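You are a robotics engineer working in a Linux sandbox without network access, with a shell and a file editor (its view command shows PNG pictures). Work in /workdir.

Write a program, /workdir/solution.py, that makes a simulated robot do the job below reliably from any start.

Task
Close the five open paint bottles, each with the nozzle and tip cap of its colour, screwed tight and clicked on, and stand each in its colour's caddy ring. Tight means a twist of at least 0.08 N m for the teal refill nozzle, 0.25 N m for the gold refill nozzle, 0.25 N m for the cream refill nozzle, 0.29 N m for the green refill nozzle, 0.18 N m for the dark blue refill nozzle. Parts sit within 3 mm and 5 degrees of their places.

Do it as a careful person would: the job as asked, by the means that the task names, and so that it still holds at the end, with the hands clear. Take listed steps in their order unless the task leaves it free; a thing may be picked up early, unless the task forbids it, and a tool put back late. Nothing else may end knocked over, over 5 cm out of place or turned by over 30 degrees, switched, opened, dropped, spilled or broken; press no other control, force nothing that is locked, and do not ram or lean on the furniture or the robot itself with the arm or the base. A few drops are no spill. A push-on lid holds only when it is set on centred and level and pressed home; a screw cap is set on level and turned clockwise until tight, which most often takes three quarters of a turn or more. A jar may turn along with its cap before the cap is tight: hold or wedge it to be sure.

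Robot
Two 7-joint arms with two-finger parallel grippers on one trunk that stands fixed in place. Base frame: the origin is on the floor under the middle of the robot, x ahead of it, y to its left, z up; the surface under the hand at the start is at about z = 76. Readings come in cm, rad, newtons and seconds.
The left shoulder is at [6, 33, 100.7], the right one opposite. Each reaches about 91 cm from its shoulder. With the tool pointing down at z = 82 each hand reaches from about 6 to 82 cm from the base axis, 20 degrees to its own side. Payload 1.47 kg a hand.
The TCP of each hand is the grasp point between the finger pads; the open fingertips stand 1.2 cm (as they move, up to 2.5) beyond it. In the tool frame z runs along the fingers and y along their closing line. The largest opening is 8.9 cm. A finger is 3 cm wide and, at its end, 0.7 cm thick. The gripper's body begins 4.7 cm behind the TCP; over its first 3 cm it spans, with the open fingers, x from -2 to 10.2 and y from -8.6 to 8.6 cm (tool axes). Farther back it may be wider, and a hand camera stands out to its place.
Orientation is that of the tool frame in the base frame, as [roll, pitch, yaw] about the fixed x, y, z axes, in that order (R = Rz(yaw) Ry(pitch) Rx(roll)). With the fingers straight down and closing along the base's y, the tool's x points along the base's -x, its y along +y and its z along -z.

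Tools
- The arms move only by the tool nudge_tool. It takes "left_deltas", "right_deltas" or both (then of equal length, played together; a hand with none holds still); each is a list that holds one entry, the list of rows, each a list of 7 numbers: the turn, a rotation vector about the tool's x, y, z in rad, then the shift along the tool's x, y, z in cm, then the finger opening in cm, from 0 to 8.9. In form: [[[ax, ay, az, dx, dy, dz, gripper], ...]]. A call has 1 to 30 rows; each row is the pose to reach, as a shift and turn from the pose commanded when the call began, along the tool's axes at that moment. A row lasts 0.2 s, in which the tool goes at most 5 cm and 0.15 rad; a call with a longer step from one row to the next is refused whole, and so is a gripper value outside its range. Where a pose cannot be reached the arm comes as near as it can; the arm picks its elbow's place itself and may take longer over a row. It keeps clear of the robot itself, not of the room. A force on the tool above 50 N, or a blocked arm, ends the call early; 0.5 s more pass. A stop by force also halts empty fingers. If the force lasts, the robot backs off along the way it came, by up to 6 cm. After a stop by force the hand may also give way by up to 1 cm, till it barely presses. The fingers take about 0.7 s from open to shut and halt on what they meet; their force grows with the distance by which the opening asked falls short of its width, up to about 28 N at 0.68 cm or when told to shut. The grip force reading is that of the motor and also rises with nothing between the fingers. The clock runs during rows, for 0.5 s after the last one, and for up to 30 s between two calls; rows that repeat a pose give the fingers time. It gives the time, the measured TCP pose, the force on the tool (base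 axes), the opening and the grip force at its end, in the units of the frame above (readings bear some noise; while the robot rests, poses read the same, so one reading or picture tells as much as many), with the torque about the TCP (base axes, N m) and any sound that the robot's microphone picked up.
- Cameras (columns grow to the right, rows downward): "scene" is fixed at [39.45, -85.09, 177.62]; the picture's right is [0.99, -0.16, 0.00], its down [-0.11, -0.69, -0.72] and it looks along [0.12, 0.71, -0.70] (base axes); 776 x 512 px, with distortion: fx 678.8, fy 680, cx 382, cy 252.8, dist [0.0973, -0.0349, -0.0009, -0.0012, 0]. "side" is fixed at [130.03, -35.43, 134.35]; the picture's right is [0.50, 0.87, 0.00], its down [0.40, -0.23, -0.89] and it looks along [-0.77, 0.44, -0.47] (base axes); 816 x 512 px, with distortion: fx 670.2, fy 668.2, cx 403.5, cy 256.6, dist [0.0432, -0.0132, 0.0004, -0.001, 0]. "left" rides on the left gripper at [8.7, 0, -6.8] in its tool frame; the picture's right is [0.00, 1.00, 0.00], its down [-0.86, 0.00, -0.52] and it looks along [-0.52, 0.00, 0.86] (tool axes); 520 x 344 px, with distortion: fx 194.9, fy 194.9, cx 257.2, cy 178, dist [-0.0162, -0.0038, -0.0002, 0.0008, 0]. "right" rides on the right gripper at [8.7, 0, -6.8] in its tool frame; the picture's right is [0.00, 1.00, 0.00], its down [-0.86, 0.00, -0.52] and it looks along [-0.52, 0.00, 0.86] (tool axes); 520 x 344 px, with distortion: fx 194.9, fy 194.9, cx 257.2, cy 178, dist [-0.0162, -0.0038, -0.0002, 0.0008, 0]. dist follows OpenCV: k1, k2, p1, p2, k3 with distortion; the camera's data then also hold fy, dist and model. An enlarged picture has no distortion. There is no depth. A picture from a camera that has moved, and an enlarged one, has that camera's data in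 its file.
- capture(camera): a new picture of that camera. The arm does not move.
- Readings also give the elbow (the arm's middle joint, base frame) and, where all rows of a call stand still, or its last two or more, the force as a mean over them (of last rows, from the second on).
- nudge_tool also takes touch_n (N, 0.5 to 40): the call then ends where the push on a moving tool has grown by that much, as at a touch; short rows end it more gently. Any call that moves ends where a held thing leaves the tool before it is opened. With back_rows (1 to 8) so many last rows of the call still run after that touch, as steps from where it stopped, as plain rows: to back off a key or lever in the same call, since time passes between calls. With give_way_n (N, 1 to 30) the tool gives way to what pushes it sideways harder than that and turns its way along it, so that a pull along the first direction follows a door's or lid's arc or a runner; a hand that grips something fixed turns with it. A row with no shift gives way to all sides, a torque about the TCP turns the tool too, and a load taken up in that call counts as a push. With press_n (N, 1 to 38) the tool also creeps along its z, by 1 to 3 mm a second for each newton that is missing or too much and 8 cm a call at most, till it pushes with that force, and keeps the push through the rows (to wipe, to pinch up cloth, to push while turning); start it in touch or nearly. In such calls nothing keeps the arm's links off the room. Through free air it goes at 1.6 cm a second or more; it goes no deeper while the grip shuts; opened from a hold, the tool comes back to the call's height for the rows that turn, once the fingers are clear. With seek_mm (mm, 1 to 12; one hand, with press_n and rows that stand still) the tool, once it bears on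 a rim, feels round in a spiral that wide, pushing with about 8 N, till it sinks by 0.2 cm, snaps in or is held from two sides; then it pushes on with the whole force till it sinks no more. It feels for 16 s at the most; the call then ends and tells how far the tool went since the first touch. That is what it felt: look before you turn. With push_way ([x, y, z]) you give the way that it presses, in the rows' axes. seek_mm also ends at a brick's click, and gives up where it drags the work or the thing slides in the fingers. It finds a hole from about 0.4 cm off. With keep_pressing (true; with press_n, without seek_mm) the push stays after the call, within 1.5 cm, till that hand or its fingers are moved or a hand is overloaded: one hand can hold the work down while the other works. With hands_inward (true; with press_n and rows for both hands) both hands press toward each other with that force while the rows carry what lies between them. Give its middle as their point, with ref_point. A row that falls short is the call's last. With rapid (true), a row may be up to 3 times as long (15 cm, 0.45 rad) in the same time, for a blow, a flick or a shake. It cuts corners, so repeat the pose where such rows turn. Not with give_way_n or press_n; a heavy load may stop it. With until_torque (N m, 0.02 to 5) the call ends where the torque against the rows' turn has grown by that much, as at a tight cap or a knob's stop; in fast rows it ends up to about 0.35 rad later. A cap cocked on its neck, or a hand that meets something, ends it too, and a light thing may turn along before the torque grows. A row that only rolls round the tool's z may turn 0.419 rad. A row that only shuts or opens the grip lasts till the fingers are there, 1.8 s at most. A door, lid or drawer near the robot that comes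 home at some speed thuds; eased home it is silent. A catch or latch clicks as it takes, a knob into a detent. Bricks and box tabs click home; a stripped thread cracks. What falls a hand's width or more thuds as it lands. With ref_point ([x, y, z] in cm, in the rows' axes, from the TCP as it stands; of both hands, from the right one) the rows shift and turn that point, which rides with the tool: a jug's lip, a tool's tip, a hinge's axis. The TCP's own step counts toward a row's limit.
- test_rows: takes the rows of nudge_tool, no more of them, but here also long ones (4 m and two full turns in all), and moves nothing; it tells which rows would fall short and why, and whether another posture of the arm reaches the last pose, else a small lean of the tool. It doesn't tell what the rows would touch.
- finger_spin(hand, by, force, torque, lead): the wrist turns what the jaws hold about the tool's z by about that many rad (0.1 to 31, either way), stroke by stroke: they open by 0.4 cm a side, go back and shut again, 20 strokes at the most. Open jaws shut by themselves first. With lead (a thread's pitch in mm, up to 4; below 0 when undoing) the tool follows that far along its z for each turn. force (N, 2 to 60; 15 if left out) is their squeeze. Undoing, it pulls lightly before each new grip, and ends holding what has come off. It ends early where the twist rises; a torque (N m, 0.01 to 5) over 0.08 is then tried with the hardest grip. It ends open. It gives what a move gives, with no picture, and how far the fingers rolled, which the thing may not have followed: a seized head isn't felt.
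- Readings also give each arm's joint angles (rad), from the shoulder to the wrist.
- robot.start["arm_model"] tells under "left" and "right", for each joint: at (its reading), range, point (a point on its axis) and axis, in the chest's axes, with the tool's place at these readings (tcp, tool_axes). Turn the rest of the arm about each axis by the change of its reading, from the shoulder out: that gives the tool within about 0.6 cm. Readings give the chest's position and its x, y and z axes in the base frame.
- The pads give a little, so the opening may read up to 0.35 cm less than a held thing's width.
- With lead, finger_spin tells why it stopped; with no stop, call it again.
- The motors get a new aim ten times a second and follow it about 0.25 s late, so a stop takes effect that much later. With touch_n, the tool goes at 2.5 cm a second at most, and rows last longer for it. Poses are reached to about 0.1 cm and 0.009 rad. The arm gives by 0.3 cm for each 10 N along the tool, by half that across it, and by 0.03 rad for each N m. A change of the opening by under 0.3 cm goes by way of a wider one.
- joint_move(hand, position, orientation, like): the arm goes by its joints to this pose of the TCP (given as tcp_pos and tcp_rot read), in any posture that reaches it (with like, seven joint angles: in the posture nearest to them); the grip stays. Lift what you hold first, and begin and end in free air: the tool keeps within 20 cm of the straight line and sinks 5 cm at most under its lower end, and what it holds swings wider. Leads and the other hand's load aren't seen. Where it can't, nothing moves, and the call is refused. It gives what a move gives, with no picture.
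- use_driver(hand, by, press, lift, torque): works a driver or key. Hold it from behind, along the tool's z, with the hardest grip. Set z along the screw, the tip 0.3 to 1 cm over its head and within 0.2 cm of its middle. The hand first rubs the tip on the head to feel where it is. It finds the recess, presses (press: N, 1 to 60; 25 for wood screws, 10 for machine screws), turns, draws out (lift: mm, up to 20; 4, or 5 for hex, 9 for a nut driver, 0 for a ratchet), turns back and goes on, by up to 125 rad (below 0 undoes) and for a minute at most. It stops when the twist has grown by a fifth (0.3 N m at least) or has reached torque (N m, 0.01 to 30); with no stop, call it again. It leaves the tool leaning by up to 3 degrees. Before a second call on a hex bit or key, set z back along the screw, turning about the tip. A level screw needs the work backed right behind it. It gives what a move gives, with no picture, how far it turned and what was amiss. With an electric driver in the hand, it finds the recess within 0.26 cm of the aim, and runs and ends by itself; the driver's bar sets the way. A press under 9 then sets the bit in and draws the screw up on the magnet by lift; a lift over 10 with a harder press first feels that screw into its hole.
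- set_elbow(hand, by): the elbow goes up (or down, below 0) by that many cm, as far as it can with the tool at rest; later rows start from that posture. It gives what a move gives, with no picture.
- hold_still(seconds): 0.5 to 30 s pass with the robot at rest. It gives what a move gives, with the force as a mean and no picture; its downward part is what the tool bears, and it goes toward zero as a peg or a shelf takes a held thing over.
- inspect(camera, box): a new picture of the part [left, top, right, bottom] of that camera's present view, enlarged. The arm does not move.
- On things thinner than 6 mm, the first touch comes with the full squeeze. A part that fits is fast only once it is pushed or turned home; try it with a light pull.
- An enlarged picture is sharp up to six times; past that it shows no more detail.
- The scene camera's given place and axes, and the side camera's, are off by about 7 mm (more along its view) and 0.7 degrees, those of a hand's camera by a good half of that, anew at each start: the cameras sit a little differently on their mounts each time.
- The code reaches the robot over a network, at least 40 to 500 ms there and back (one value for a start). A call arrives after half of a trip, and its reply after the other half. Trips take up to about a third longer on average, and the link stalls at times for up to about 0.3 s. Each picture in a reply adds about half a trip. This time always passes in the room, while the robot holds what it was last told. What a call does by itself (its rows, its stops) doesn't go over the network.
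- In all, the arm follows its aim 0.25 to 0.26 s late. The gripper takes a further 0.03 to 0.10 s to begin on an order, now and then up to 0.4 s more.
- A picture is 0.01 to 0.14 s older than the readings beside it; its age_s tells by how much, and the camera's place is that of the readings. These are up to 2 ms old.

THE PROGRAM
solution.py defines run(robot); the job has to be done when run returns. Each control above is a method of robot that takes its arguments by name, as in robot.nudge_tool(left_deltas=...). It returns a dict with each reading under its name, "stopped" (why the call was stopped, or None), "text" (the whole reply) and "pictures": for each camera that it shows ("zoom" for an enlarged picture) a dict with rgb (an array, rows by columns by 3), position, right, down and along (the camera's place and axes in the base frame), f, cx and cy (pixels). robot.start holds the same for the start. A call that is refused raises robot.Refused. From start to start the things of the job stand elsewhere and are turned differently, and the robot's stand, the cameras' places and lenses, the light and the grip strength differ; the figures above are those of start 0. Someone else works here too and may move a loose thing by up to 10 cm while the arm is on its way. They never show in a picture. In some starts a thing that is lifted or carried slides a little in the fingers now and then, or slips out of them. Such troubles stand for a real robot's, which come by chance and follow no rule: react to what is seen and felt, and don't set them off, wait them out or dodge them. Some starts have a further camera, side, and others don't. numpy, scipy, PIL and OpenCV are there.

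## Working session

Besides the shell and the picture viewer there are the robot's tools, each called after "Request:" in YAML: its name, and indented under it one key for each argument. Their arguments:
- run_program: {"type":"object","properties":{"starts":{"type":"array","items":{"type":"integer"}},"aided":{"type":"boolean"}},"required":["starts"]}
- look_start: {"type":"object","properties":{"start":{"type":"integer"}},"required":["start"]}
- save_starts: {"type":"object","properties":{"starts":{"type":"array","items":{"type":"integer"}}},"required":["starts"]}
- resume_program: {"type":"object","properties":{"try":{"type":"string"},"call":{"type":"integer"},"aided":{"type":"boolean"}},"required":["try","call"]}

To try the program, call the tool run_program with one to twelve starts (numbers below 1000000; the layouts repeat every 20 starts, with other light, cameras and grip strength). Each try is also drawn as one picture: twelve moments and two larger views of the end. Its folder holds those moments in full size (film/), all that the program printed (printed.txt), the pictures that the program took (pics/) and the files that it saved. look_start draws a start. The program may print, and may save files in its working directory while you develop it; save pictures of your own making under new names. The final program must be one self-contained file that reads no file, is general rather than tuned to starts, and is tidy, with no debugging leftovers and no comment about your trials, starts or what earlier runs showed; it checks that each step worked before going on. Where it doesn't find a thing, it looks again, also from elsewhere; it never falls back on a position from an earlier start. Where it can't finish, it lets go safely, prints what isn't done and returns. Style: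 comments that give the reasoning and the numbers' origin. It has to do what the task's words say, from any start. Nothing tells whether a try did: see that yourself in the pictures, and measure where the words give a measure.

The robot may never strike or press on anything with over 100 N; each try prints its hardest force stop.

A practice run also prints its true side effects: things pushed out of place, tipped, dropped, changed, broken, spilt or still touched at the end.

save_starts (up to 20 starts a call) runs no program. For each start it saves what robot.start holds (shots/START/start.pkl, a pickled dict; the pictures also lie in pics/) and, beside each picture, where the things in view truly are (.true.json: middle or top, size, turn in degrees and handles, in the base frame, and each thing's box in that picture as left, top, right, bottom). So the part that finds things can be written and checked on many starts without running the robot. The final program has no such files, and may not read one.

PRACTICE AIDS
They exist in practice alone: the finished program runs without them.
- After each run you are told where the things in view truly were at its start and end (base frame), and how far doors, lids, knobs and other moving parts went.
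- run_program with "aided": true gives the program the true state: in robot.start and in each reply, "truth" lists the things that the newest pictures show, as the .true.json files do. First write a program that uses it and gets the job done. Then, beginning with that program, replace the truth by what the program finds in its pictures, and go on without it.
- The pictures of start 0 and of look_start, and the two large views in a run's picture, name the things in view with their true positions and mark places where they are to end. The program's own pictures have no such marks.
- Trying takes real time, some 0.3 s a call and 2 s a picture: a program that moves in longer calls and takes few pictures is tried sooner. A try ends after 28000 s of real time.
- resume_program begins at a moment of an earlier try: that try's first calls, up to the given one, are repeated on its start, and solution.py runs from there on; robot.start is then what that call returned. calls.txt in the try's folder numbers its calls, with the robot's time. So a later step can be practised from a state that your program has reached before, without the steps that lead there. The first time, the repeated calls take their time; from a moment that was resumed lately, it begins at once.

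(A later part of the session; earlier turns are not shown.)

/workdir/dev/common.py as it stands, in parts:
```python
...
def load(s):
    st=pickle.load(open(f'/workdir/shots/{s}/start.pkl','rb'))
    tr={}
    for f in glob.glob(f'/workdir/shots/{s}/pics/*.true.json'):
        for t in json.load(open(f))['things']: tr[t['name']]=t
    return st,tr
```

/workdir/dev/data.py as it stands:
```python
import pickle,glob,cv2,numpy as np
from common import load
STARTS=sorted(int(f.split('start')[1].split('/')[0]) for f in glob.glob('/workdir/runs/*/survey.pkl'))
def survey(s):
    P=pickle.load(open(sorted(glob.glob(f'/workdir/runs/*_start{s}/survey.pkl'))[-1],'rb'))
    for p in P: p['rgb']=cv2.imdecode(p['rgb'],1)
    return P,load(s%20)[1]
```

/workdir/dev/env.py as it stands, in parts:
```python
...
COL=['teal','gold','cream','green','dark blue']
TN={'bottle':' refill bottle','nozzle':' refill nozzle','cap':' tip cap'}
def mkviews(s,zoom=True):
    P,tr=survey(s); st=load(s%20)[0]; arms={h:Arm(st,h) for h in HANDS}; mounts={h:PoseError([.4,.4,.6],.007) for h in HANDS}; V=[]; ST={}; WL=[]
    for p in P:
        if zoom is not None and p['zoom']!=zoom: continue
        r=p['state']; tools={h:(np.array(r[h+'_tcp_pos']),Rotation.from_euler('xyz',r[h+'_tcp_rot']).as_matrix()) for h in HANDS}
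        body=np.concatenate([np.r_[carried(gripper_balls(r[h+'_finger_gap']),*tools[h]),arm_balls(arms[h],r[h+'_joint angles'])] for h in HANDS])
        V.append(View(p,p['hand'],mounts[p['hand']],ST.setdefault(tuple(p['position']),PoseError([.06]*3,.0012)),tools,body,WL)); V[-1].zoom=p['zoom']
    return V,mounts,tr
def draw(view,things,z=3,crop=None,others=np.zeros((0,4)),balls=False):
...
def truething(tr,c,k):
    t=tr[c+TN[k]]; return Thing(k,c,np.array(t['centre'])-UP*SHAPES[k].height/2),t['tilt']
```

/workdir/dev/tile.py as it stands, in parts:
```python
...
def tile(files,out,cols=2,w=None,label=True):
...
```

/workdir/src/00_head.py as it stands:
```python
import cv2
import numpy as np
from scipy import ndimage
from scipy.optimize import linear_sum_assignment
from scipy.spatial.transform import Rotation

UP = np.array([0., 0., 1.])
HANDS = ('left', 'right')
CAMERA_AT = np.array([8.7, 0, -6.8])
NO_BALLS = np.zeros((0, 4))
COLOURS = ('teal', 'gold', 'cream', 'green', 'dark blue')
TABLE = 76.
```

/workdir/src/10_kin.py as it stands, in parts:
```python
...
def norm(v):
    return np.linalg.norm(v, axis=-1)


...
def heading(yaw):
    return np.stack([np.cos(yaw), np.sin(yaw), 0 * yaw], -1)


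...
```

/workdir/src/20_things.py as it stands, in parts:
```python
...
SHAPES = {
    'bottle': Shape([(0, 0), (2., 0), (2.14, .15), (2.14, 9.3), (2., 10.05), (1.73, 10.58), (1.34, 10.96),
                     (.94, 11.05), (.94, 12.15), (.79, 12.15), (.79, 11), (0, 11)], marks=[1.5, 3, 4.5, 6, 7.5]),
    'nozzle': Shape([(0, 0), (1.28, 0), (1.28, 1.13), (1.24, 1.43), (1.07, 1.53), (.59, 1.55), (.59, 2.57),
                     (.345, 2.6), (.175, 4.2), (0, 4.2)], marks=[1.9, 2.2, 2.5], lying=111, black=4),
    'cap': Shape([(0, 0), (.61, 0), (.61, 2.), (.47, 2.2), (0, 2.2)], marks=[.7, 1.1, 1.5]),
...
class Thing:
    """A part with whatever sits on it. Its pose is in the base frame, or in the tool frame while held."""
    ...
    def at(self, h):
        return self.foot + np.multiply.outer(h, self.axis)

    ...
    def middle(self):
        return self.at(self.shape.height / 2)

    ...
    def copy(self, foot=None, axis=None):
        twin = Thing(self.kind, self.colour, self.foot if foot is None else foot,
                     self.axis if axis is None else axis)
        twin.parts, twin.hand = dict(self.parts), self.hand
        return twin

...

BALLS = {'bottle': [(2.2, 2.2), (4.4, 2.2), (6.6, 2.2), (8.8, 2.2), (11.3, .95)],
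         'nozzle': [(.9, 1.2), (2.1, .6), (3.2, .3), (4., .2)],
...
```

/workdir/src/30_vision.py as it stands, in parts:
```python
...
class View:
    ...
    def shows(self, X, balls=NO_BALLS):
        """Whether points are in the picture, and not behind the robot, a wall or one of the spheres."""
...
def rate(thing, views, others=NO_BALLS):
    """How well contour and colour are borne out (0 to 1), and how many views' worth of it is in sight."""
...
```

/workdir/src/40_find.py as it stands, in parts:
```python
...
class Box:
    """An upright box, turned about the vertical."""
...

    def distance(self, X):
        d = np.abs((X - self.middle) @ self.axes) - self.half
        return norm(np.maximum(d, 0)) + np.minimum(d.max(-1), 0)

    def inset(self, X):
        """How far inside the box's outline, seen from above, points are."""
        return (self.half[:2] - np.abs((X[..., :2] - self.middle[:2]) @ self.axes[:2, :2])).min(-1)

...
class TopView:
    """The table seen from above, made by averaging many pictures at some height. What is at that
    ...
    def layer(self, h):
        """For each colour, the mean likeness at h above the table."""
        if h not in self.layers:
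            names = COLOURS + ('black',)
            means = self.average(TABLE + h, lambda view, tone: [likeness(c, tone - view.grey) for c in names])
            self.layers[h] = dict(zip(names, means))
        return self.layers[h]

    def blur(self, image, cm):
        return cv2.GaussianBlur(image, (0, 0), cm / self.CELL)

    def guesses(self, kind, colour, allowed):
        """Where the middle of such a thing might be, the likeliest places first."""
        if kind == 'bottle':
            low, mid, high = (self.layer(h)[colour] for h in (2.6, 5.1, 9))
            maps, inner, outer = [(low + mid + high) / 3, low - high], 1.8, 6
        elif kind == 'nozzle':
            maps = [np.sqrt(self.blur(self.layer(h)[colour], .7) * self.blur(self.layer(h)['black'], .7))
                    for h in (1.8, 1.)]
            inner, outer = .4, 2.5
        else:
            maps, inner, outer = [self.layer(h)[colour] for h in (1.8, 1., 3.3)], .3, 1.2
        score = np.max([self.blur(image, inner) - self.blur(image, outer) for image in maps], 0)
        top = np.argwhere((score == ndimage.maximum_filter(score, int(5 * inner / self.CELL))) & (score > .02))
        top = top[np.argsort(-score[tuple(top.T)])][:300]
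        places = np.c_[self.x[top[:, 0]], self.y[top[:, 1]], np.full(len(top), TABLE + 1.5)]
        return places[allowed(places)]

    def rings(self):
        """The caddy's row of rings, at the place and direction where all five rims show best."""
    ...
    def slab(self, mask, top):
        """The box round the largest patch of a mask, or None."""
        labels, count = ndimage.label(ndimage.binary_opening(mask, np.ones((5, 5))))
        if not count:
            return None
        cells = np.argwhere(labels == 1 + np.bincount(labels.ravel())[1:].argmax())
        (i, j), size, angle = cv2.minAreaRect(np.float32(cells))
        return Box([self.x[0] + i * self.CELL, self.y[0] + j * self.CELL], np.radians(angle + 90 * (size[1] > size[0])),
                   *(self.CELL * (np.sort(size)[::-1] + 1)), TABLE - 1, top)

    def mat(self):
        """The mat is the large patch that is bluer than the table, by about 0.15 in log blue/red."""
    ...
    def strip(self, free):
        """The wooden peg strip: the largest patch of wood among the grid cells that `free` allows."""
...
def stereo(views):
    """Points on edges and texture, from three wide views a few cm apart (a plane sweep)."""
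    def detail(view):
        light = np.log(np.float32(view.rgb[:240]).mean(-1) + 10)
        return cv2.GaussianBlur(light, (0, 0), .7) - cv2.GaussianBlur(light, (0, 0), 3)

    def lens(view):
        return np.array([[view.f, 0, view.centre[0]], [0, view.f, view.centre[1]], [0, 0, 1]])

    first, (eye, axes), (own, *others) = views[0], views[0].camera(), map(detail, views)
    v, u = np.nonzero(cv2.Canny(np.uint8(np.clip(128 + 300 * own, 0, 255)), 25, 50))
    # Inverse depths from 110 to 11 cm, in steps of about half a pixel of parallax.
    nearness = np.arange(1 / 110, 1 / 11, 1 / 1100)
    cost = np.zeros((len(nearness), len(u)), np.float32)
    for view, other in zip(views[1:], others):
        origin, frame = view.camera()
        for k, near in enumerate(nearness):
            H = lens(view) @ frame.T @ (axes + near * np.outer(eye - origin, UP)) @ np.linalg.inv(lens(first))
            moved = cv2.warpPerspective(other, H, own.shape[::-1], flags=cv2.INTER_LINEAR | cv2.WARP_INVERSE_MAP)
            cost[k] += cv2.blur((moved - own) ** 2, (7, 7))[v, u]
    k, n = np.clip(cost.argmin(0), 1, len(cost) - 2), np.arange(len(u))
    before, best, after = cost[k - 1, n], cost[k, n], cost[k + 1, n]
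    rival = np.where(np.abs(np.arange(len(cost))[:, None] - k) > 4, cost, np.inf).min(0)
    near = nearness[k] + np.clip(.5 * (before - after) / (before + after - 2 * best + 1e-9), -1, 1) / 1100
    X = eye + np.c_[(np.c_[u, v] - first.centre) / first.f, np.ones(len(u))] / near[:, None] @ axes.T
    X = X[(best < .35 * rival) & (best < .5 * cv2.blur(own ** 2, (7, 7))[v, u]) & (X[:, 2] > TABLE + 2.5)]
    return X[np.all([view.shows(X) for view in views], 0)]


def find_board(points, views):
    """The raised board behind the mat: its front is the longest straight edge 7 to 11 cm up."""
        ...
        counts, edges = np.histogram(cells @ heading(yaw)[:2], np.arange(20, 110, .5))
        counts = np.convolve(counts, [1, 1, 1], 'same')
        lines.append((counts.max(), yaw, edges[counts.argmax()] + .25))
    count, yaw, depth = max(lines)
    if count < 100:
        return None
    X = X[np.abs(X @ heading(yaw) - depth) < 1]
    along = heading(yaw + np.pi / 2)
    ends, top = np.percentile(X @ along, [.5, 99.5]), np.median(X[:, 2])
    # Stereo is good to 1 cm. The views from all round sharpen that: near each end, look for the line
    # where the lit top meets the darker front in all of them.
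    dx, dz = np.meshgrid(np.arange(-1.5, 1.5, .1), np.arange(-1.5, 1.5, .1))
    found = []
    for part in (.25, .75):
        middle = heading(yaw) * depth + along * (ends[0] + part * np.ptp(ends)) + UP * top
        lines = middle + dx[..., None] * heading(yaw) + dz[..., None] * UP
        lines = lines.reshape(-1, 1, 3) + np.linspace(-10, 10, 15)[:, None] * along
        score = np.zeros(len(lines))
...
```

```bash
cd /workdir && python - <<'E'
import re
p='src/40_find.py'; s=open(p).read()
s=s.replace("""    ends, top = np.percentile(X @ along, [.5, 99.5]), np.median(X[:, 2])
""","""    # Other things may lie on that line too: keep the longest run without a gap of 8 cm.
    run = np.sort(X @ along)
    run = max(np.split(run, 1 + np.flatnonzero(np.diff(run) > 8)), key=np.ptp)
    ends, top = run[[0, -1]], np.median(X[:, 2])
""")
s=s.replace("*(self.CELL * (np.sort(size)[::-1] + 1))","*(self.CELL * np.sort(size)[::-1])")
s=s.replace("""                    for h in (1.8, 1.)]
            inner, outer = .4, 2.5
""","""                    for h in (1.8, 1.)]
            # A nozzle that lies in the shade may show nothing but its black collar.
            maps, inner, outer = maps + [.3 * self.layer(1.)['black']], .4, 2.5
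""").replace("""            maps = [np.sqrt(self.blur(self.layer(h)[colour], .7) * self.blur(self.layer(h)['black'], .7))""","""            maps = [np.sqrt(self.blur(self.layer(h)[colour], .7) * self.blur(self.layer(h)['black'], .7))""")
open(p,'w').write(s)
open('src/45_world.py','w').write('''# ---------------------------------------------------------------- what is where

STANDING = [1, 1, .4, .001, .001, .001]
LYING = [1.5, 1.5, .4, .05, .05, .4]
LEANING = [.6, .6, .4, .2, .2, .2]
# Least rating at which a thing counts as seen. Right poses rate 0.35 to 0.95, wrong ones under 0.2.
SEEN = {'bottle': .22, 'nozzle': .25, 'cap': .45, 'ring': .25}


class World:
    """The things of the job, the surfaces they stand on, and all else that the arms must not touch."""
    CORNER = np.array([0, -100, TABLE])

    def __init__(self):
        self.things, self.walls = {}, []
        self.mat = self.strip = self.base = self.clutter = None

    @property
    def floors(self):
        return [box for box in (self.mat, self.strip, self.base) if box]

    def loose(self, without=()):
        return [thing for thing in self.things.values() if not thing.hand and thing not in without]

    def balls(self, without=()):
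        return np.concatenate([NO_BALLS] + [thing.balls() for thing in self.loose(without)])

    def support(self, X):
        """The height of the surface under points."""
        return np.max([TABLE + 0 * X[..., 0]] + [np.where(box.inset(X) > 0, box.top, TABLE) for box in self.floors], 0)

    def resting(self, kind, colour, middle, yaw=None, level=None):
        """A thing at rest under a point: standing, or lying with its top toward `yaw`."""
        shape = SHAPES[kind]
        tilt = 0. if yaw is None else shape.lying
        axis = np.sin(tilt) * heading(yaw or 0.) + np.cos(tilt) * UP
        foot = middle - axis * shape.height / 2
        foot[2] = (level or self.support(middle)) + shape.radius * np.sin(tilt)
        return Thing(kind, colour, foot, axis)

    def settle(self, thing):
        """Put a thing exactly at rest if it was measured within 4 mm and a few degrees of that."""
        lowest = thing.foot[2] - thing.shape.radius * np.sin(np.radians(thing.tilt))
        levels = [TABLE] + [box.top for box in self.floors if box.inset(thing.middle) > -1.5]
        level = min(levels, key=lambda z: abs(z - lowest))
        for yaw in (None, np.arctan2(thing.axis[1], thing.axis[0])):
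            ideal = self.resting(thing.kind, thing.colour, thing.middle, yaw, level)
            if norm(ideal.middle - thing.middle) < .4 and norm(ideal.axis - thing.axis) < .04 + .3 / thing.shape.height:
                thing.foot, thing.axis = ideal.foot, ideal.axis

    def room(self, balls, without=(), extra=()):
        """Least distance of each group of spheres from the floors, and (up to 4 cm) from everything else."""
        X, r = balls[..., :3].reshape(-1, 3), balls[..., 3].ravel()
        bottom = X[:, 2] - r
        floor, rest = bottom - TABLE, np.full(len(r), 4.)
        for box, gap in [(box, floor) for box in self.floors] + [(box, rest) for box in self.walls]:
            near = np.flatnonzero(bottom < box.top + 4)
            gap[near] = np.minimum(gap[near], box.distance(X[near]) - r[near])
        x, y, z = np.float32(X.T)
        reach = np.float32(r + 4)
        for thing in [*self.loose(without), *extra]:
            centre, size = thing.bounds()
            centre = np.float32(centre)
            near = np.flatnonzero((x - centre[0]) ** 2 + (y - centre[1]) ** 2 + (z - centre[2]) ** 2 < (reach + size) ** 2)
            if len(near):
                rest[near] = np.minimum(rest[near], thing.distance(X[near]) - r[near])
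        if self.clutter is not None:
            cells = np.clip(np.int32(X - self.CORNER + .5), 0, np.array(self.clutter.shape) - 1)
            rest = np.minimum(rest, self.clutter[tuple(cells.T)] - r)
        return floor.reshape(balls.shape[:-1]).min(-1), rest.reshape(balls.shape[:-1]).min(-1)

    def pegs(self):
        """The strip carries five pegs, 4.5 cm apart and 1.3 cm high."""
        feet = self.strip.middle + np.outer(np.arange(-9, 10, 4.5), self.strip.axes[:, 0])
        return Balls(np.array([(*foot[:2], self.strip.top + h, .4) for foot in feet for h in (.35, 1.)]))

    def set_clutter(self, points):
        """Keep the stereo points that belong to nothing known, as a map of distances in 1 cm cells."""
        known = [thing.distance(points) for thing in self.loose()] + [box.distance(points) for box in self.walls]
        points = points[(np.min(known, 0) > 2.5) & (points[:, 0] > 22)]
        counts = np.histogramdd(points - self.CORNER + .5, [np.arange(n + 1) for n in (120, 200, 60)])[0]
        # Mismatches give lone points; real edges give dozens within a cell's neighbourhood.
        solid = (counts > 0) & (27 * ndimage.uniform_filter(counts, 3) > 8)
        # A point is good to about 1 cm.
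        self.clutter = np.float32(ndimage.distance_transform_edt(~solid) - 1) if solid.any() else None

    def best_views(self, views, place, count):
        others = self.balls()
        others = others[norm(others[:, :3] - place) > 6]
        views = [view for view in views if view.shows(place[None], others)[0]]
        return sorted(views, key=lambda view: norm(view.origin - place) / view.f)[:count]

    def refine(self, thing, views, reach):
        """Fit a thing with no assumption on how it rests, and rate the result."""
        others = self.balls([thing])
        fit([thing], views, reach, LEANING, others)
        self.settle(thing)
        score, share = rate(thing, views, others)
        sound = (thing.middle[2] - self.support(thing.middle) > -.5 and thing.foot[2] > TABLE - .5
                 and all(other.distance(thing.middle) > 0 for other in self.loose([thing])))
        return score * min(1, share / 1.5) * sound

    def search(self, kind, colour, top):
        """The best-rated pose of a thing among the places that the top view suggests, and its rating."""
        def allowed(places):
            taken = [thing.distance(places) - (2.5 if thing.kind == 'bottle' else .7) for thing in self.loose()]
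            deep = [5 - box.inset(places) for box in self.walls]
            return (np.min(taken + deep, 0) > 0) & (self.base.inset(places) < .5)

        others, best = self.balls(), (0, None)
        for rank, place in enumerate(top.guesses(kind, colour, allowed)[:8]):
            views = self.best_views(top.views, place + UP * SHAPES[kind].height / 4, 10)
            poses = [(None, STANDING)] + [(yaw, LYING) for yaw in np.radians(np.arange(0, 360, 30))]
            tried = []
            for yaw, doubt in poses:
                thing = self.resting(kind, colour, place, yaw)
                fit([thing], views[:5], .45 + .4 * thing.shape.radius, doubt, others)
                tried.append((rate(thing, views[:5], others)[0], thing))
                if yaw is None and tried[0][0] > 1.7 * SEEN[kind]:
                    break
            for _, thing in sorted(tried, key=lambda pair: -pair[0])[:2] + tried[:len(tried) > 1]:
                thing = thing.copy()
                best = max(best, (self.refine(thing, views, .3 + .3 * thing.shape.radius), thing), key=lambda pair: pair[0])
            if best[0] > SEEN[kind] * (1.7 if rank < 2 else 1.2):
                break
        return best
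''')
p='src/20_things.py'; s=open(p).read()
s=s.replace('''    def distance(self, X):
        X = X - self.foot
''','''    def bounds(self):
        return self.at(self.height / 2), float(np.hypot(self.height / 2, self.shape.radius))

    def distance(self, X):
        X = X - self.foot
''')
s=s.replace('''BALLS = {''','''class Balls:
    """An obstacle made of spheres (x, y, z, radius)."""

    def __init__(self, balls):
        self.centres, self.radii = balls[:, :3], balls[:, 3]

    def bounds(self):
        centre = (self.centres.min(0) + self.centres.max(0)) / 2
        return centre, float(np.max(norm(self.centres - centre) + self.radii))

    def distance(self, X):
        return (cdist(X, self.centres) - self.radii).min(1)


BALLS = {''')
open(p,'w').write(s)
p='src/00_head.py'; s=open(p).read()
s=s.replace("from scipy.optimize import linear_sum_assignment","from scipy.spatial.distance import cdist")
open(p,'w').write(s)
E
cat > dev/t_find.py <<'E'
exec(open('/workdir/dev/env.py').read())
def find(s):
    t0=time.time(); A,mounts,tr=mkviews(s,None); V=[v for v in A if v.zoom]; Wd=[v for v in A if not v.zoom]
    W=World(); W.walls=V[0].walls
    top=TopView(V); rings=top.rings()
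    fit(rings,V,1.2,[2,2,.1,.001,.001,.001],errors=mounts.values())
    for r in rings: W.things['ring',r.colour]=r
    d=rings[4].foot-rings[0].foot; W.base=Box(rings[2].foot,np.arctan2(d[1],d[0]),31,7.6,TABLE,78.)
    pts=np.concatenate([stereo(Wd[i:i+3]) for i in range(0,len(Wd),3)])
    b=find_board(pts,V); W.walls.append(b)
    top=TopView(V); W.mat=top.mat(); t1=time.time()
    W.strip=top.strip(lambda X:(W.mat.inset(X)>0)&(W.base.inset(X)<-1))
    out=[]
    for kind in('bottle','nozzle','cap'):
        for c in COL:
            t2=time.time(); sc,th=W.search(kind,c,top); T=tr[c+TN[kind]]
            if th is None: print(s,c,kind,'none'); continue
            e=th.middle-T['centre']
            if sc>SEEN[kind]: W.things[kind,c]=th
            if norm(e)>.35 or abs(th.tilt-T['tilt'])>3 or sc<1.5*SEEN[kind] or T['tilt']: print(s,c,kind,'%.2f'%sc,e,'tilt %.0f/%.0f'%(th.tilt,T['tilt']),'t %.1f'%(time.time()-t2))
        if kind=='bottle':
            st=[t for t in W.loose() if t.tilt<1]
            fit(st,V,.6,[2,2,.1,.001,.001,.001],errors=mounts.values())
    W.set_clutter(pts)
    print(s,'time %.1f %.1f'%(t1-t0,time.time()-t1),'board',b.half*2,'mat',W.mat.half*2,'strip',W.strip.half*2,flush=True)
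    return W,V,pts
if __name__=='__main__':
    for s in map(int,sys.argv[1:]):
        W,V,pts=find(s); pickle.dump((W.clutter<0,[(b.middle,b.axes,b.half) for b in W.floors+W.walls],{k:(t.foot,t.axis) for k,t in W.things.items()},pts),open(f'/tmp/world{s}.pkl','wb'))
E
export OMP_NUM_THREADS=1 OPENBLAS_NUM_THREADS=1; (python dev/t_find.py 121 123 126 130 > /tmp/a.txt 2>&1 & python dev/t_find.py 132 134 136 137 > /tmp/b.txt 2>&1; wait); cat /tmp/a.txt /tmp/b.txt
```

```text
121 gold bottle 0.81 [-0.1  -0.02 -0.06] tilt 90/90 t 1.3
121 cream cap 0.58 [ 34.02 -17.31  -1.31] tilt 89/0 t 2.4
121 time 9.9 17.7 board [ 30.  109.5   3.3] mat [75.9 33.   1.8] strip [22.8  3.3  2.6]
123 gold bottle 0.58 [ 0.33  0.42 -0.08] tilt 5/0 t 0.2
123 cream nozzle 0.27 [-33.96 -20.37   0.83] tilt 101/111 t 7.9
123 dark blue cap 0.40 [ 34.08 -13.58  -2.09] tilt 90/0 t 6.1
123 time 6.7 23.4 board [ 30.   108.93   3.3 ] mat [76.3  33.66  1.8 ] strip [22.85  3.7   2.6 ]
126 green bottle 0.83 [-0.12 -0.01 -0.06] tilt 90/90 t 1.5
126 cream nozzle 0.55 [19.56 -4.7  -1.84] tilt 128/0 t 0.7
126 cream cap 0.72 [ 18.96 -24.79   0.75] tilt 110/0 t 4.7
126 time 8.0 16.4 board [ 30.   107.77   3.3 ] mat [76.28 33.2   1.8 ] strip [22.57  3.71  2.6 ]
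130 gold nozzle 0.32 [ 0.17 -0.14  0.05] tilt 17/0 t 2.8
130 gold cap 0.65 [ 0.08  0.   -0.  ] tilt 0/0 t 2.4
130 cream cap 0.67 [ 0.14 -0.02 -0.  ] tilt 0/0 t 3.0
130 dark blue cap 0.44 [21.92 -1.86  0.01] tilt 90/88 t 4.4
130 time 5.9 23.2 board [30.   93.59  3.3 ] mat [76.49 34.2   1.8 ] strip [22.91  3.65  2.6 ]
132 cream nozzle 0.46 [  0.97 -33.82   0.06] tilt 113/111 t 0.5
132 time 10.1 17.4 board [30.   94.24  3.3 ] mat [76.4  33.15  1.8 ] strip [22.8  3.6  2.6]
134 teal bottle 0.80 [ 0.14  0.12 -0.06] tilt 90/90 t 2.6
134 cream bottle 0.72 [ 0.1   0.04 -0.06] tilt 90/90 t 1.2
134 gold nozzle 0.40 [-0.07  0.03 -0.46] tilt 111/111 t 5.7
134 cream cap 0.75 [39.88 -8.29 -1.29] tilt 90/0 t 2.2
134 time 6.6 23.0 board [ 30.   108.61   3.3 ] mat [75.9 33.6  1.8] strip [22.8  3.6  2.6]
136 cream bottle 0.47 [0.81 0.77 0.02] tilt 16/17 t 0.8
136 teal nozzle 0.50 [0.18 0.11 0.59] tilt 10/0 t 2.8
136 time 8.7 16.2 board [ 30.   115.03   3.3 ] mat [75.9 33.   1.8] strip [23.1  3.3  2.6]
137 cream nozzle 0.67 [-0.07 -0.03 -0.05] tilt 19/20 t 0.2
137 time 5.3 11.6 board [ 30.   108.88   3.3 ] mat [76.11 33.16  1.8 ] strip [22.8  3.6  2.6]
```

```bash
cd /workdir && cat > /tmp/v.py <<'E'
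exec(open('/workdir/dev/env.py').read())
ims=[]
for s,k,c in [(121,'cap','cream'),(123,'cap','dark blue'),(126,'nozzle','cream'),(126,'cap','cream'),(130,'cap','dark blue'),(132,'nozzle','cream'),(134,'cap','cream'),(123,'nozzle','cream')]:
    V,m,tr=mkviews(s); _,_,th,_=pickle.load(open(f'/tmp/world{s}.pkl','rb'))
    W=World()
    t=Thing(k,c,*th[k,c]) if (k,c) in th else None
    tt=truething(tr,c,k)[0]
    for x in (t,tt):
        vs=W.best_views(V,x.middle,10) if x else []
        for j in (0,3):
            ims.append(draw(vs[min(j,len(vs)-1)],[x],2,190) if vs else np.zeros((190,190,3),np.uint8))
tile(ims,'v/a.png',8)
ims=[]
for s in STARTS:
    cl,boxes,th,pts=pickle.load(open(f'/tmp/world{s}.pkl','rb'))
    h=(cl*np.arange(60)).max(2); im=cv2.applyColorMap(np.uint8(np.clip(h*7,0,255)),cv2.COLORMAP_JET)[...,::-1].copy(); im[h==0]=255
    im=cv2.resize(im,None,fx=2,fy=2,interpolation=cv2.INTER_NEAREST)
    for mid,ax,half in boxes:
        P=np.array([mid+ax@(half*[a,b,0]) for a,b in[(1,1),(1,-1),(-1,-1),(-1,1)]]); cv2.polylines(im,[np.int32(np.c_[P[:,1]+100,P[:,0]]*2)],True,(0,0,0))
    for k,(f,a) in th.items(): cv2.circle(im,(int(2*(f[1]+100)),int(2*f[0])),int(2*SHAPES[k[0]].radius),(255,0,255),1)
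    ims.append(im[::-1,::-1].copy())
tile(ims,'v/b.png',4)
E
python /tmp/v.py
```

```text
(no output)
```

View /workdir/v/a.png

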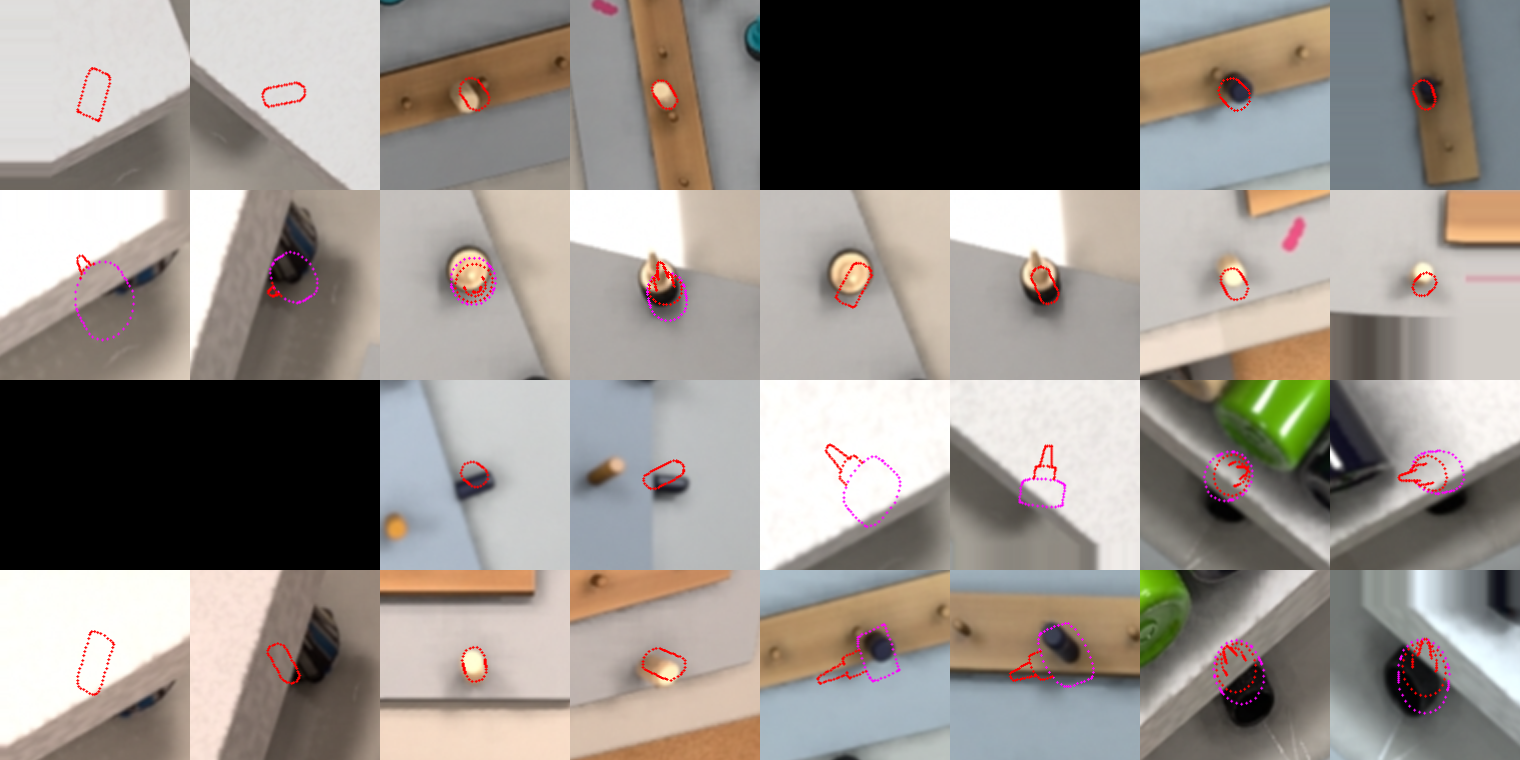

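View /workdir/v/b.png

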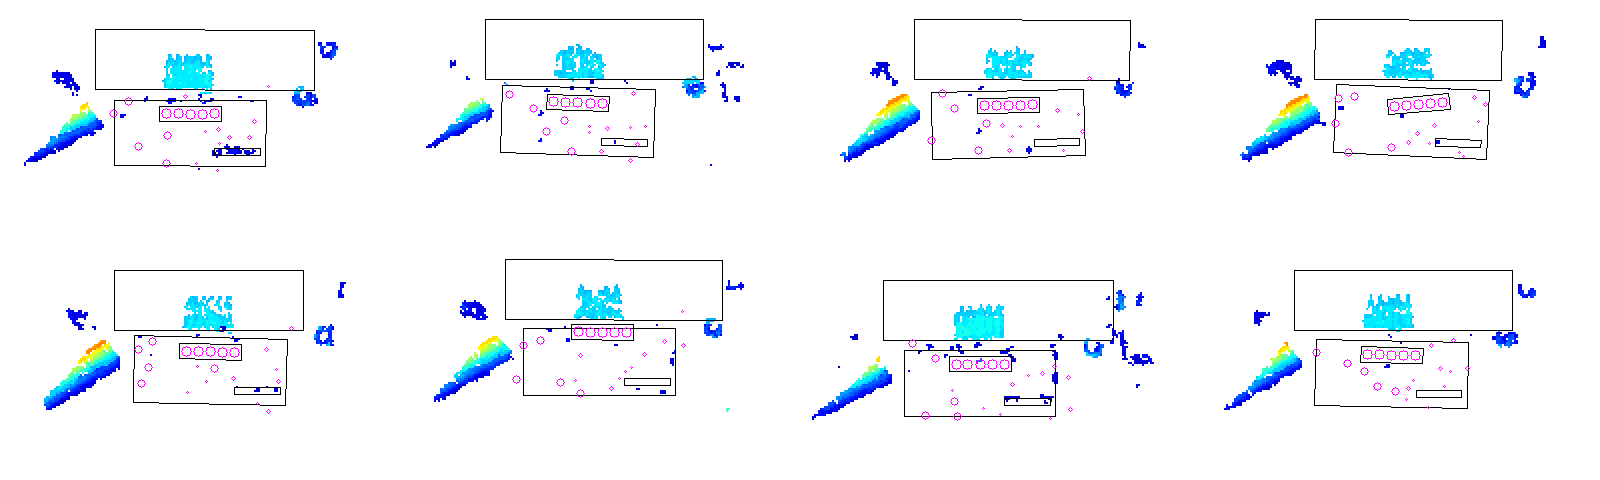

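```bash
cd /workdir && python - <<'E'
p='src/45_world.py'; s=open(p).read()
a=s.index('    def resting('); b=s.index('    def room(')
s=s[:a]+'''    def resting(self, kind, colour, middle, yaw=None):
        """Poses at rest under a point: standing, or lying with the top toward `yaw`. Near the edge of
        a floor there is one for each level."""
        shape = SHAPES[kind]
        tilt = 0. if yaw is None else shape.lying
        axis = np.sin(tilt) * heading(yaw or 0.) + np.cos(tilt) * UP
        x, y, _ = middle - axis * shape.height / 2
        levels = sorted(set(self.support(middle + 1.2 * heading(np.arange(8) * np.pi / 4))))
        return [Thing(kind, colour, [x, y, z + shape.radius * np.sin(tilt)], axis) for z in levels]

'''+s[b:]
a=s.index('    def refine(')
s=s[:a]+'''    def belief(self, thing, views, own=None):
        """A pose's rating in units of the least that counts as seen; less if little of it is in sight."""
        score, share = rate(thing, views, self.balls([own]))
        sound = (thing.middle[2] > self.support(thing.middle) - .5
                 and all(other.distance(thing.middle) > 0 for other in self.loose([own])))
        return sound * score / SEEN[thing.kind] * share / (share + 1)

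    def refine(self, guess, views, reach):
        """The best pose near a guess, and the belief in it. A pose at rest is preferred to a free one."""
        others, free = self.balls([guess]), guess.copy()
        fit([free], views, reach, LEANING, others)
        rated = [(.85 * self.belief(free, views, guess), free)]
        yaw, doubt = (None, STANDING) if free.tilt < 45 else (np.arctan2(free.axis[1], free.axis[0]), LYING)
        for thing in self.resting(guess.kind, guess.colour, free.middle, yaw):
            thing.parts = guess.parts
            fit([thing], views, reach, doubt, others)
            rated.append((self.belief(thing, views, guess), thing))
        return max(rated, key=lambda pair: pair[0])

    def search(self, kind, colour, top, thorough):
        """Poses of a thing at the places that the top view suggests, with the belief in each, best first."""
        def allowed(places):
            taken = [thing.distance(places) - (2.5 if thing.kind == 'bottle' else .7) for thing in self.loose()]
            deep = [6 - box.inset(places) for box in self.walls]
            return (np.min(taken + deep, 0) > 0) & (self.base.inset(places) < .5)

        others, radius, found = self.balls(), SHAPES[kind].radius, []
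        yaws = [None, *np.radians(np.arange(0, 360, 30))] if thorough else [None]
        for place in top.guesses(kind, colour, allowed)[:12 if thorough else 5]:
            views = self.best_views(top.views, place + UP * SHAPES[kind].height / 4, 10)
            poses = [thing for yaw in yaws for thing in self.resting(kind, colour, place, yaw)]
            for thing in poses:
                fit([thing], views[:4], .45 + .4 * radius, LYING if thing.tilt > 45 else STANDING, others)
            poses.sort(key=lambda thing: -rate(thing, views[:4], others)[0])
            tried = [self.refine(thing, views, .3 + .3 * radius) for thing in poses[:1 + 2 * thorough]]
            found.append(max(tried, key=lambda pair: pair[0]))
            if found[-1][0] > SURE:
                break
        return sorted(found, key=lambda pair: -pair[0])
'''
s=s.replace("STANDING = [1, 1, .4, .001, .001, .001]","STANDING = [1, 1, .05, .001, .001, .001]").replace("LYING = [1.5, 1.5, .4, .05, .05, .4]","LYING = [1.5, 1.5, .05, .02, .02, .4]")
s=s.replace("'ring': .25}\n","'ring': .25}\nSURE = 1.45\n")
open(p,'w').write(s)
p='src/40_find.py'; s=open(p).read()
s=s.replace("TABLE + 2.5)]","TABLE + 4.5)]")
open(p,'w').write(s)
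E
cat > dev/t_find.py <<'E'
exec(open('/workdir/dev/env.py').read())
def find(s):
    t0=time.time(); A,mounts,tr=mkviews(s,None); V=[v for v in A if v.zoom]; Wd=[v for v in A if not v.zoom]
    W=World(); W.walls=V[0].walls
    def cal(reach,stances=False):
        fit([t for t in W.loose() if t.tilt<1],V,reach,[2,2,.1,.001,.001,.001],errors=[*mounts.values()]+[v.stance for v in V]*stances)
    top=TopView(V); rings=top.rings()
    for r in rings: W.things['ring',r.colour]=r
    cal(1.2)
    d=rings[4].foot-rings[0].foot; W.base=Box(rings[2].foot,np.arctan2(d[1],d[0]),31,7.6,TABLE,78.)
    top=TopView(V); W.mat=top.mat()
    W.strip=top.strip(lambda X:(W.mat.inset(X)>0)&(W.base.inset(X)<-1)); t1=time.time()
    for kind in('bottle','nozzle','cap'):
        for c in COL:
            f=W.search(kind,c,top,False)
            if f and f[0][0]>SURE: W.things[kind,c]=f[0][1]
        if kind=='bottle':
            cal(.8)
            pts=np.concatenate([stereo(Wd[i:i+3]) for i in range(0,len(Wd),3)])
            b=find_board(pts,V); W.walls.append(b); top=TopView(V)
    cal(.4,True); t2=time.time(); B={}
    for k,t in W.things.items():
        if k[0]!='ring': B[k],n=W.refine(t,W.best_views(V,t.middle,10),.4); t.foot,t.axis=n.foot,n.axis
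    for kind in('bottle','nozzle','cap'):
        for c in COL:
            T=tr[c+TN[kind]]
            if (kind,c) not in W.things:
                f=W.search(kind,c,top,True); print(s,c,kind,[('%.2f'%b,'%.1f'%norm(t.middle-T['centre'])) for b,t in f[:4]],len(f))
                if f[0][0]<1: continue
                B[kind,c],W.things[kind,c]=f[0]
            th=W.things[kind,c]; e=th.middle-T['centre']; sc=B[kind,c]
            if norm(e)>.3 or abs(th.tilt-T['tilt'])>3 or sc<1.5 or T['tilt']: print('   ',s,c,kind,'%.2f'%sc,e,'tilt %.0f/%.0f'%(th.tilt,T['tilt']),th.axis)
    W.set_clutter(pts)
    print(s,'time %.1f %.1f %.1f'%(t1-t0,t2-t1,time.time()-t2),'mat',W.mat.half*2,'strip',W.strip.half*2,flush=True)
    return W,V,pts
if __name__=='__main__':
    for s in map(int,sys.argv[1:]):
        W,V,pts=find(s); pickle.dump((W.clutter<0,[(b.middle,b.axes,b.half) for b in W.floors+W.walls],{k:(t.foot,t.axis) for k,t in W.things.items()},pts),open(f'/tmp/world{s}.pkl','wb'))
E
export OMP_NUM_THREADS=1 OPENBLAS_NUM_THREADS=1; (python dev/t_find.py 121 123 126 130 > /tmp/a.txt 2>&1 & python dev/t_find.py 132 134 136 137 > /tmp/b.txt 2>&1; wait); cat /tmp/a.txt /tmp/b.txt
```

```text
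121 gold bottle [('3.22', '0.1')] 1
    121 gold bottle 3.22 [-0.02  0.09 -0.02] tilt 90/90 [0.23 0.97 0.  ]
121 cream cap [('1.01', '0.1'), ('1.00', '38.6'), ('0.90', '43.2'), ('0.89', '40.2')] 12
    121 cream cap 1.01 [ 0.02 -0.11  0.03] tilt 0/0 [ 0. -0.  1.]
121 time 2.9 15.7 27.1 mat [75.6 33.   1.8] strip [22.8  3.3  2.6]
    123 gold bottle 2.36 [0.15 0.32 0.01] tilt 0/0 [ 0. -0.  1.]
123 cream nozzle [('0.95', '21.8'), ('0.88', '18.3'), ('0.85', '71.4'), ('0.75', '61.5')] 12
    123 cream cap 1.47 [ 0.08 -0.1  -0.01] tilt 0/0 [ 0. -0.  1.]
    123 dark blue cap 1.47 [-0.01 -0.08  0.01] tilt 0/0 [0. 0. 1.]
123 time 2.5 16.4 18.2 mat [76.3  33.66  1.8 ] strip [22.85  3.7   2.6 ]
126 green bottle [('3.32', '0.1')] 1
    126 green bottle 3.32 [-0.09  0.06  0.02] tilt 90/90 [-0.31  0.95  0.  ]
126 cream cap [('1.27', '0.1'), ('1.01', '24.6'), ('0.93', '49.6'), ('0.91', '49.3')] 12
    126 cream cap 1.27 [ 0.08 -0.11  0.02] tilt 0/0 [ 0. -0.  1.]
126 time 1.9 14.4 25.6 mat [76.28 33.2   1.8 ] strip [22.57  3.71  2.6 ]
130 gold nozzle [('1.32', '0.2'), ('0.56', '80.7'), ('0.39', '78.5'), ('0.37', '15.9')] 12
    130 gold nozzle 1.32 [ 0.13 -0.2   0.03] tilt 0/0 [-0.  0.  1.]
130 gold cap [('1.28', '0.2'), ('0.40', '38.0'), ('0.38', '79.0'), ('0.35', '78.3')] 12
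    130 gold cap 1.28 [ 0.12 -0.16  0.04] tilt 0/0 [0. 0. 1.]
130 cream cap [('1.32', '0.2'), ('1.09', '25.5'), ('1.06', '40.1'), ('1.05', '23.0')] 12
    130 cream cap 1.32 [ 0.11 -0.16  0.05] tilt 0/0 [ 0. -0.  1.]
130 dark blue cap [('0.81', '0.2'), ('0.74', '22.3'), ('0.74', '22.3'), ('0.54', '115.9')] 12
130 time 1.9 17.0 45.8 mat [76.49 34.2   1.8 ] strip [22.91  3.65  2.6 ]
132 cream nozzle [('1.19', '24.9'), ('1.01', '16.1'), ('0.90', '34.5'), ('0.80', '20.5')] 12
    132 cream nozzle 1.19 [-15.64  19.3    1.5 ] tilt 110/111 [-0.19 -0.92 -0.35]
132 time 3.4 14.5 27.3 mat [76.4  33.14  1.8 ] strip [22.8  3.6  2.6]
134 teal bottle [('3.34', '0.3')] 1
    134 teal bottle 3.34 [0.16 0.25 0.04] tilt 90/90 [-0.08  1.    0.  ]
134 cream bottle [('2.82', '0.3')] 1
    134 cream bottle 2.82 [0.17 0.22 0.04] tilt 90/90 [ 0.24  0.97 -0.01]
134 gold nozzle [('1.48', '0.3')] 1
    134 gold nozzle 1.48 [ 0.02 -0.14 -0.25] tilt 112/111 [-0.15 -0.92 -0.37]
134 cream cap [('1.04', '41.0'), ('1.01', '52.6'), ('0.99', '53.4'), ('0.97', '0.1')] 12
    134 cream cap 1.04 [40.06 -8.53 -1.28] tilt 90/0 [ 0.71 -0.71  0.  ]
134 time 2.9 18.8 21.4 mat [75.9 33.6  1.8] strip [22.8  3.6  2.6]
136 cream bottle [('1.83', '0.9')] 1
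    136 cream bottle 1.83 [ 0.58  0.7  -0.09] tilt 11/17 [ 0.1  -0.16  0.98]
136 time 2.3 14.3 8.5 mat [75.9 33.   1.8] strip [23.1  3.3  2.6]
    137 cream nozzle 1.99 [ 0.05 -0.12 -0.04] tilt 20/20 [ 0.33 -0.03  0.94]
137 time 2.3 14.1 9.9 mat [76.1  33.15  1.8 ] strip [22.8  3.6  2.6]
```

```bash
cd /workdir && cat > dev/t_hyp.py <<'E'
# collect calibrated worlds + true and false hypotheses for score tuning
exec(open('/workdir/dev/t_find.py').read().replace("__main__","x"))
def world(s):
    A,mounts,tr=mkviews(s,None); V=[v for v in A if v.zoom]; Wd=[v for v in A if not v.zoom]
    W=World(); W.walls=V[0].walls
    def cal(reach,stances=False):
        fit([t for t in W.loose() if t.tilt<1],V,reach,[.2,.2,.1,.001,.001,.001],errors=[*mounts.values()]+[v.stance for v in V]*stances)
    top=TopView(V); rings=top.rings()
    for r in rings: W.things['ring',r.colour]=r
    for kind in TN:
        for c in COL:
            t,tilt=truething(tr,c,kind)
            if not tilt: W.things[kind,c]=t
    cal(1.2); cal(.5); cal(.3,True)
    d=rings[4].foot-rings[0].foot; W.base=Box(rings[2].foot,np.arctan2(d[1],d[0]),31,7.6,TABLE,78.)
    pts=np.concatenate([stereo(Wd[i:i+3]) for i in range(0,len(Wd),3)]); W.walls.append(find_board(pts,V))
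    top=TopView(V); W.mat=top.mat(); W.strip=top.strip(lambda X:(W.mat.inset(X)>0)&(W.base.inset(X)<-1)); W.set_clutter(pts)
    for kind in TN:
        for c in COL:
            if (kind,c) not in W.things:
                T=tr[c+TN[kind]]; m=np.array(T['centre']); best=[]
                vs=W.best_views(V,m,12)
                for yaw in np.radians(np.arange(0,360,10)):
                    a=np.radians(T['tilt']); ax=np.sin(a)*heading(yaw)+np.cos(a)*UP; t=Thing(kind,c,m-ax*SHAPES[kind].height/2,ax)
                    fit([t],vs,.3,[.15,.15,.05,.02,.02,.1],W.balls()); best.append((rate(t,vs,W.balls())[0],yaw,t))
                W.things[kind,c]=max(best)[2]; print(s,c,kind,max(best)[:2],max(best)[2].axis)
    return W,V,top
if __name__=='__main__':
    SURE=99
    for s in map(int,sys.argv[1:]):
        W,V,top=world(s); F=[]
        for kind in('nozzle','cap'):
            for c in ('cream','dark blue'): F+=[t for b,t in W.search(kind,c,top,True)[:6]]
        pickle.dump((W,V,F),open(f'/tmp/hyp{s}.pkl','wb'))
E
export OMP_NUM_THREADS=1 OPENBLAS_NUM_THREADS=1; time (python dev/t_hyp.py 121 123 126 130 > /tmp/a.txt 2>&1 & python dev/t_hyp.py 132 134 136 137 > /tmp/b.txt 2>&1; wait); cat /tmp/a.txt /tmp/b.txt
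cat > /tmp/v.py <<'E'
exec(open('/workdir/dev/env.py').read())
rows=[]
def row(W,V,t):
    vs=W.best_views(V,t.middle,10); z=5 if t.kind=='cap' else 3 if t.kind=='nozzle' else 1
    return [draw(vs[min(j,len(vs)-1)],[t],z,160,W.balls([t])) if vs else np.zeros((160,160,3),np.uint8) for j in (0,2,4,6,8)]
for s,k,c in [(121,'cap','cream'),(134,'cap','cream'),(130,'cap','dark blue'),(130,'nozzle','gold'),(123,'nozzle','cream'),(132,'nozzle','cream'),(136,'bottle','cream')]:
    W,V,F=pickle.load(open(f'/tmp/hyp{s}.pkl','rb')); rows+=row(W,V,W.things[k,c])
    f=[t for t in F if (t.kind,t.colour)==(k,c)] or F; rows+=row(W,V,f[0])
tile(rows,'v/a.png',10)
E
python /tmp/v.py
```

```text
121 gold bottle (np.float64(0.853999674320221), np.float64(1.2217304763960306)) [ 0.23  0.97 -0.  ]
123 cream nozzle (np.float64(0.17609936974273296), np.float64(0.17453292519943295)) [ 0.93 -0.05 -0.36]
126 green bottle (np.float64(0.8666348358268265), np.float64(1.5707963267948966)) [-0.31  0.95 -0.02]
130 dark blue cap (np.float64(0.4564711916446686), np.float64(2.0943951023931953)) [-0.37  0.93  0.04]
132 cream nozzle (np.float64(0.1366364292659114), np.float64(0.3490658503988659)) [ 0.92  0.17 -0.35]
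134 teal bottle (np.float64(0.8745164505026579), np.float64(1.7453292519943295)) [-0.08  1.    0.  ]
134 cream bottle (np.float64(0.7379646897315979), np.float64(1.2217304763960306)) [ 0.24  0.97 -0.01]
134 gold nozzle (np.float64(0.4404237894544869), np.float64(4.1887902047863905)) [-0.16 -0.92 -0.36]
136 cream bottle (np.float64(0.6963226783899623), np.float64(0.5235987755982988)) [0.28 0.01 0.96]
137 cream nozzle (np.float64(0.6729539566664064), np.float64(0.0)) [ 0.34 -0.03  0.94]
real	4m12.255s
user	7m34.337s
sys	0m35.385s
```

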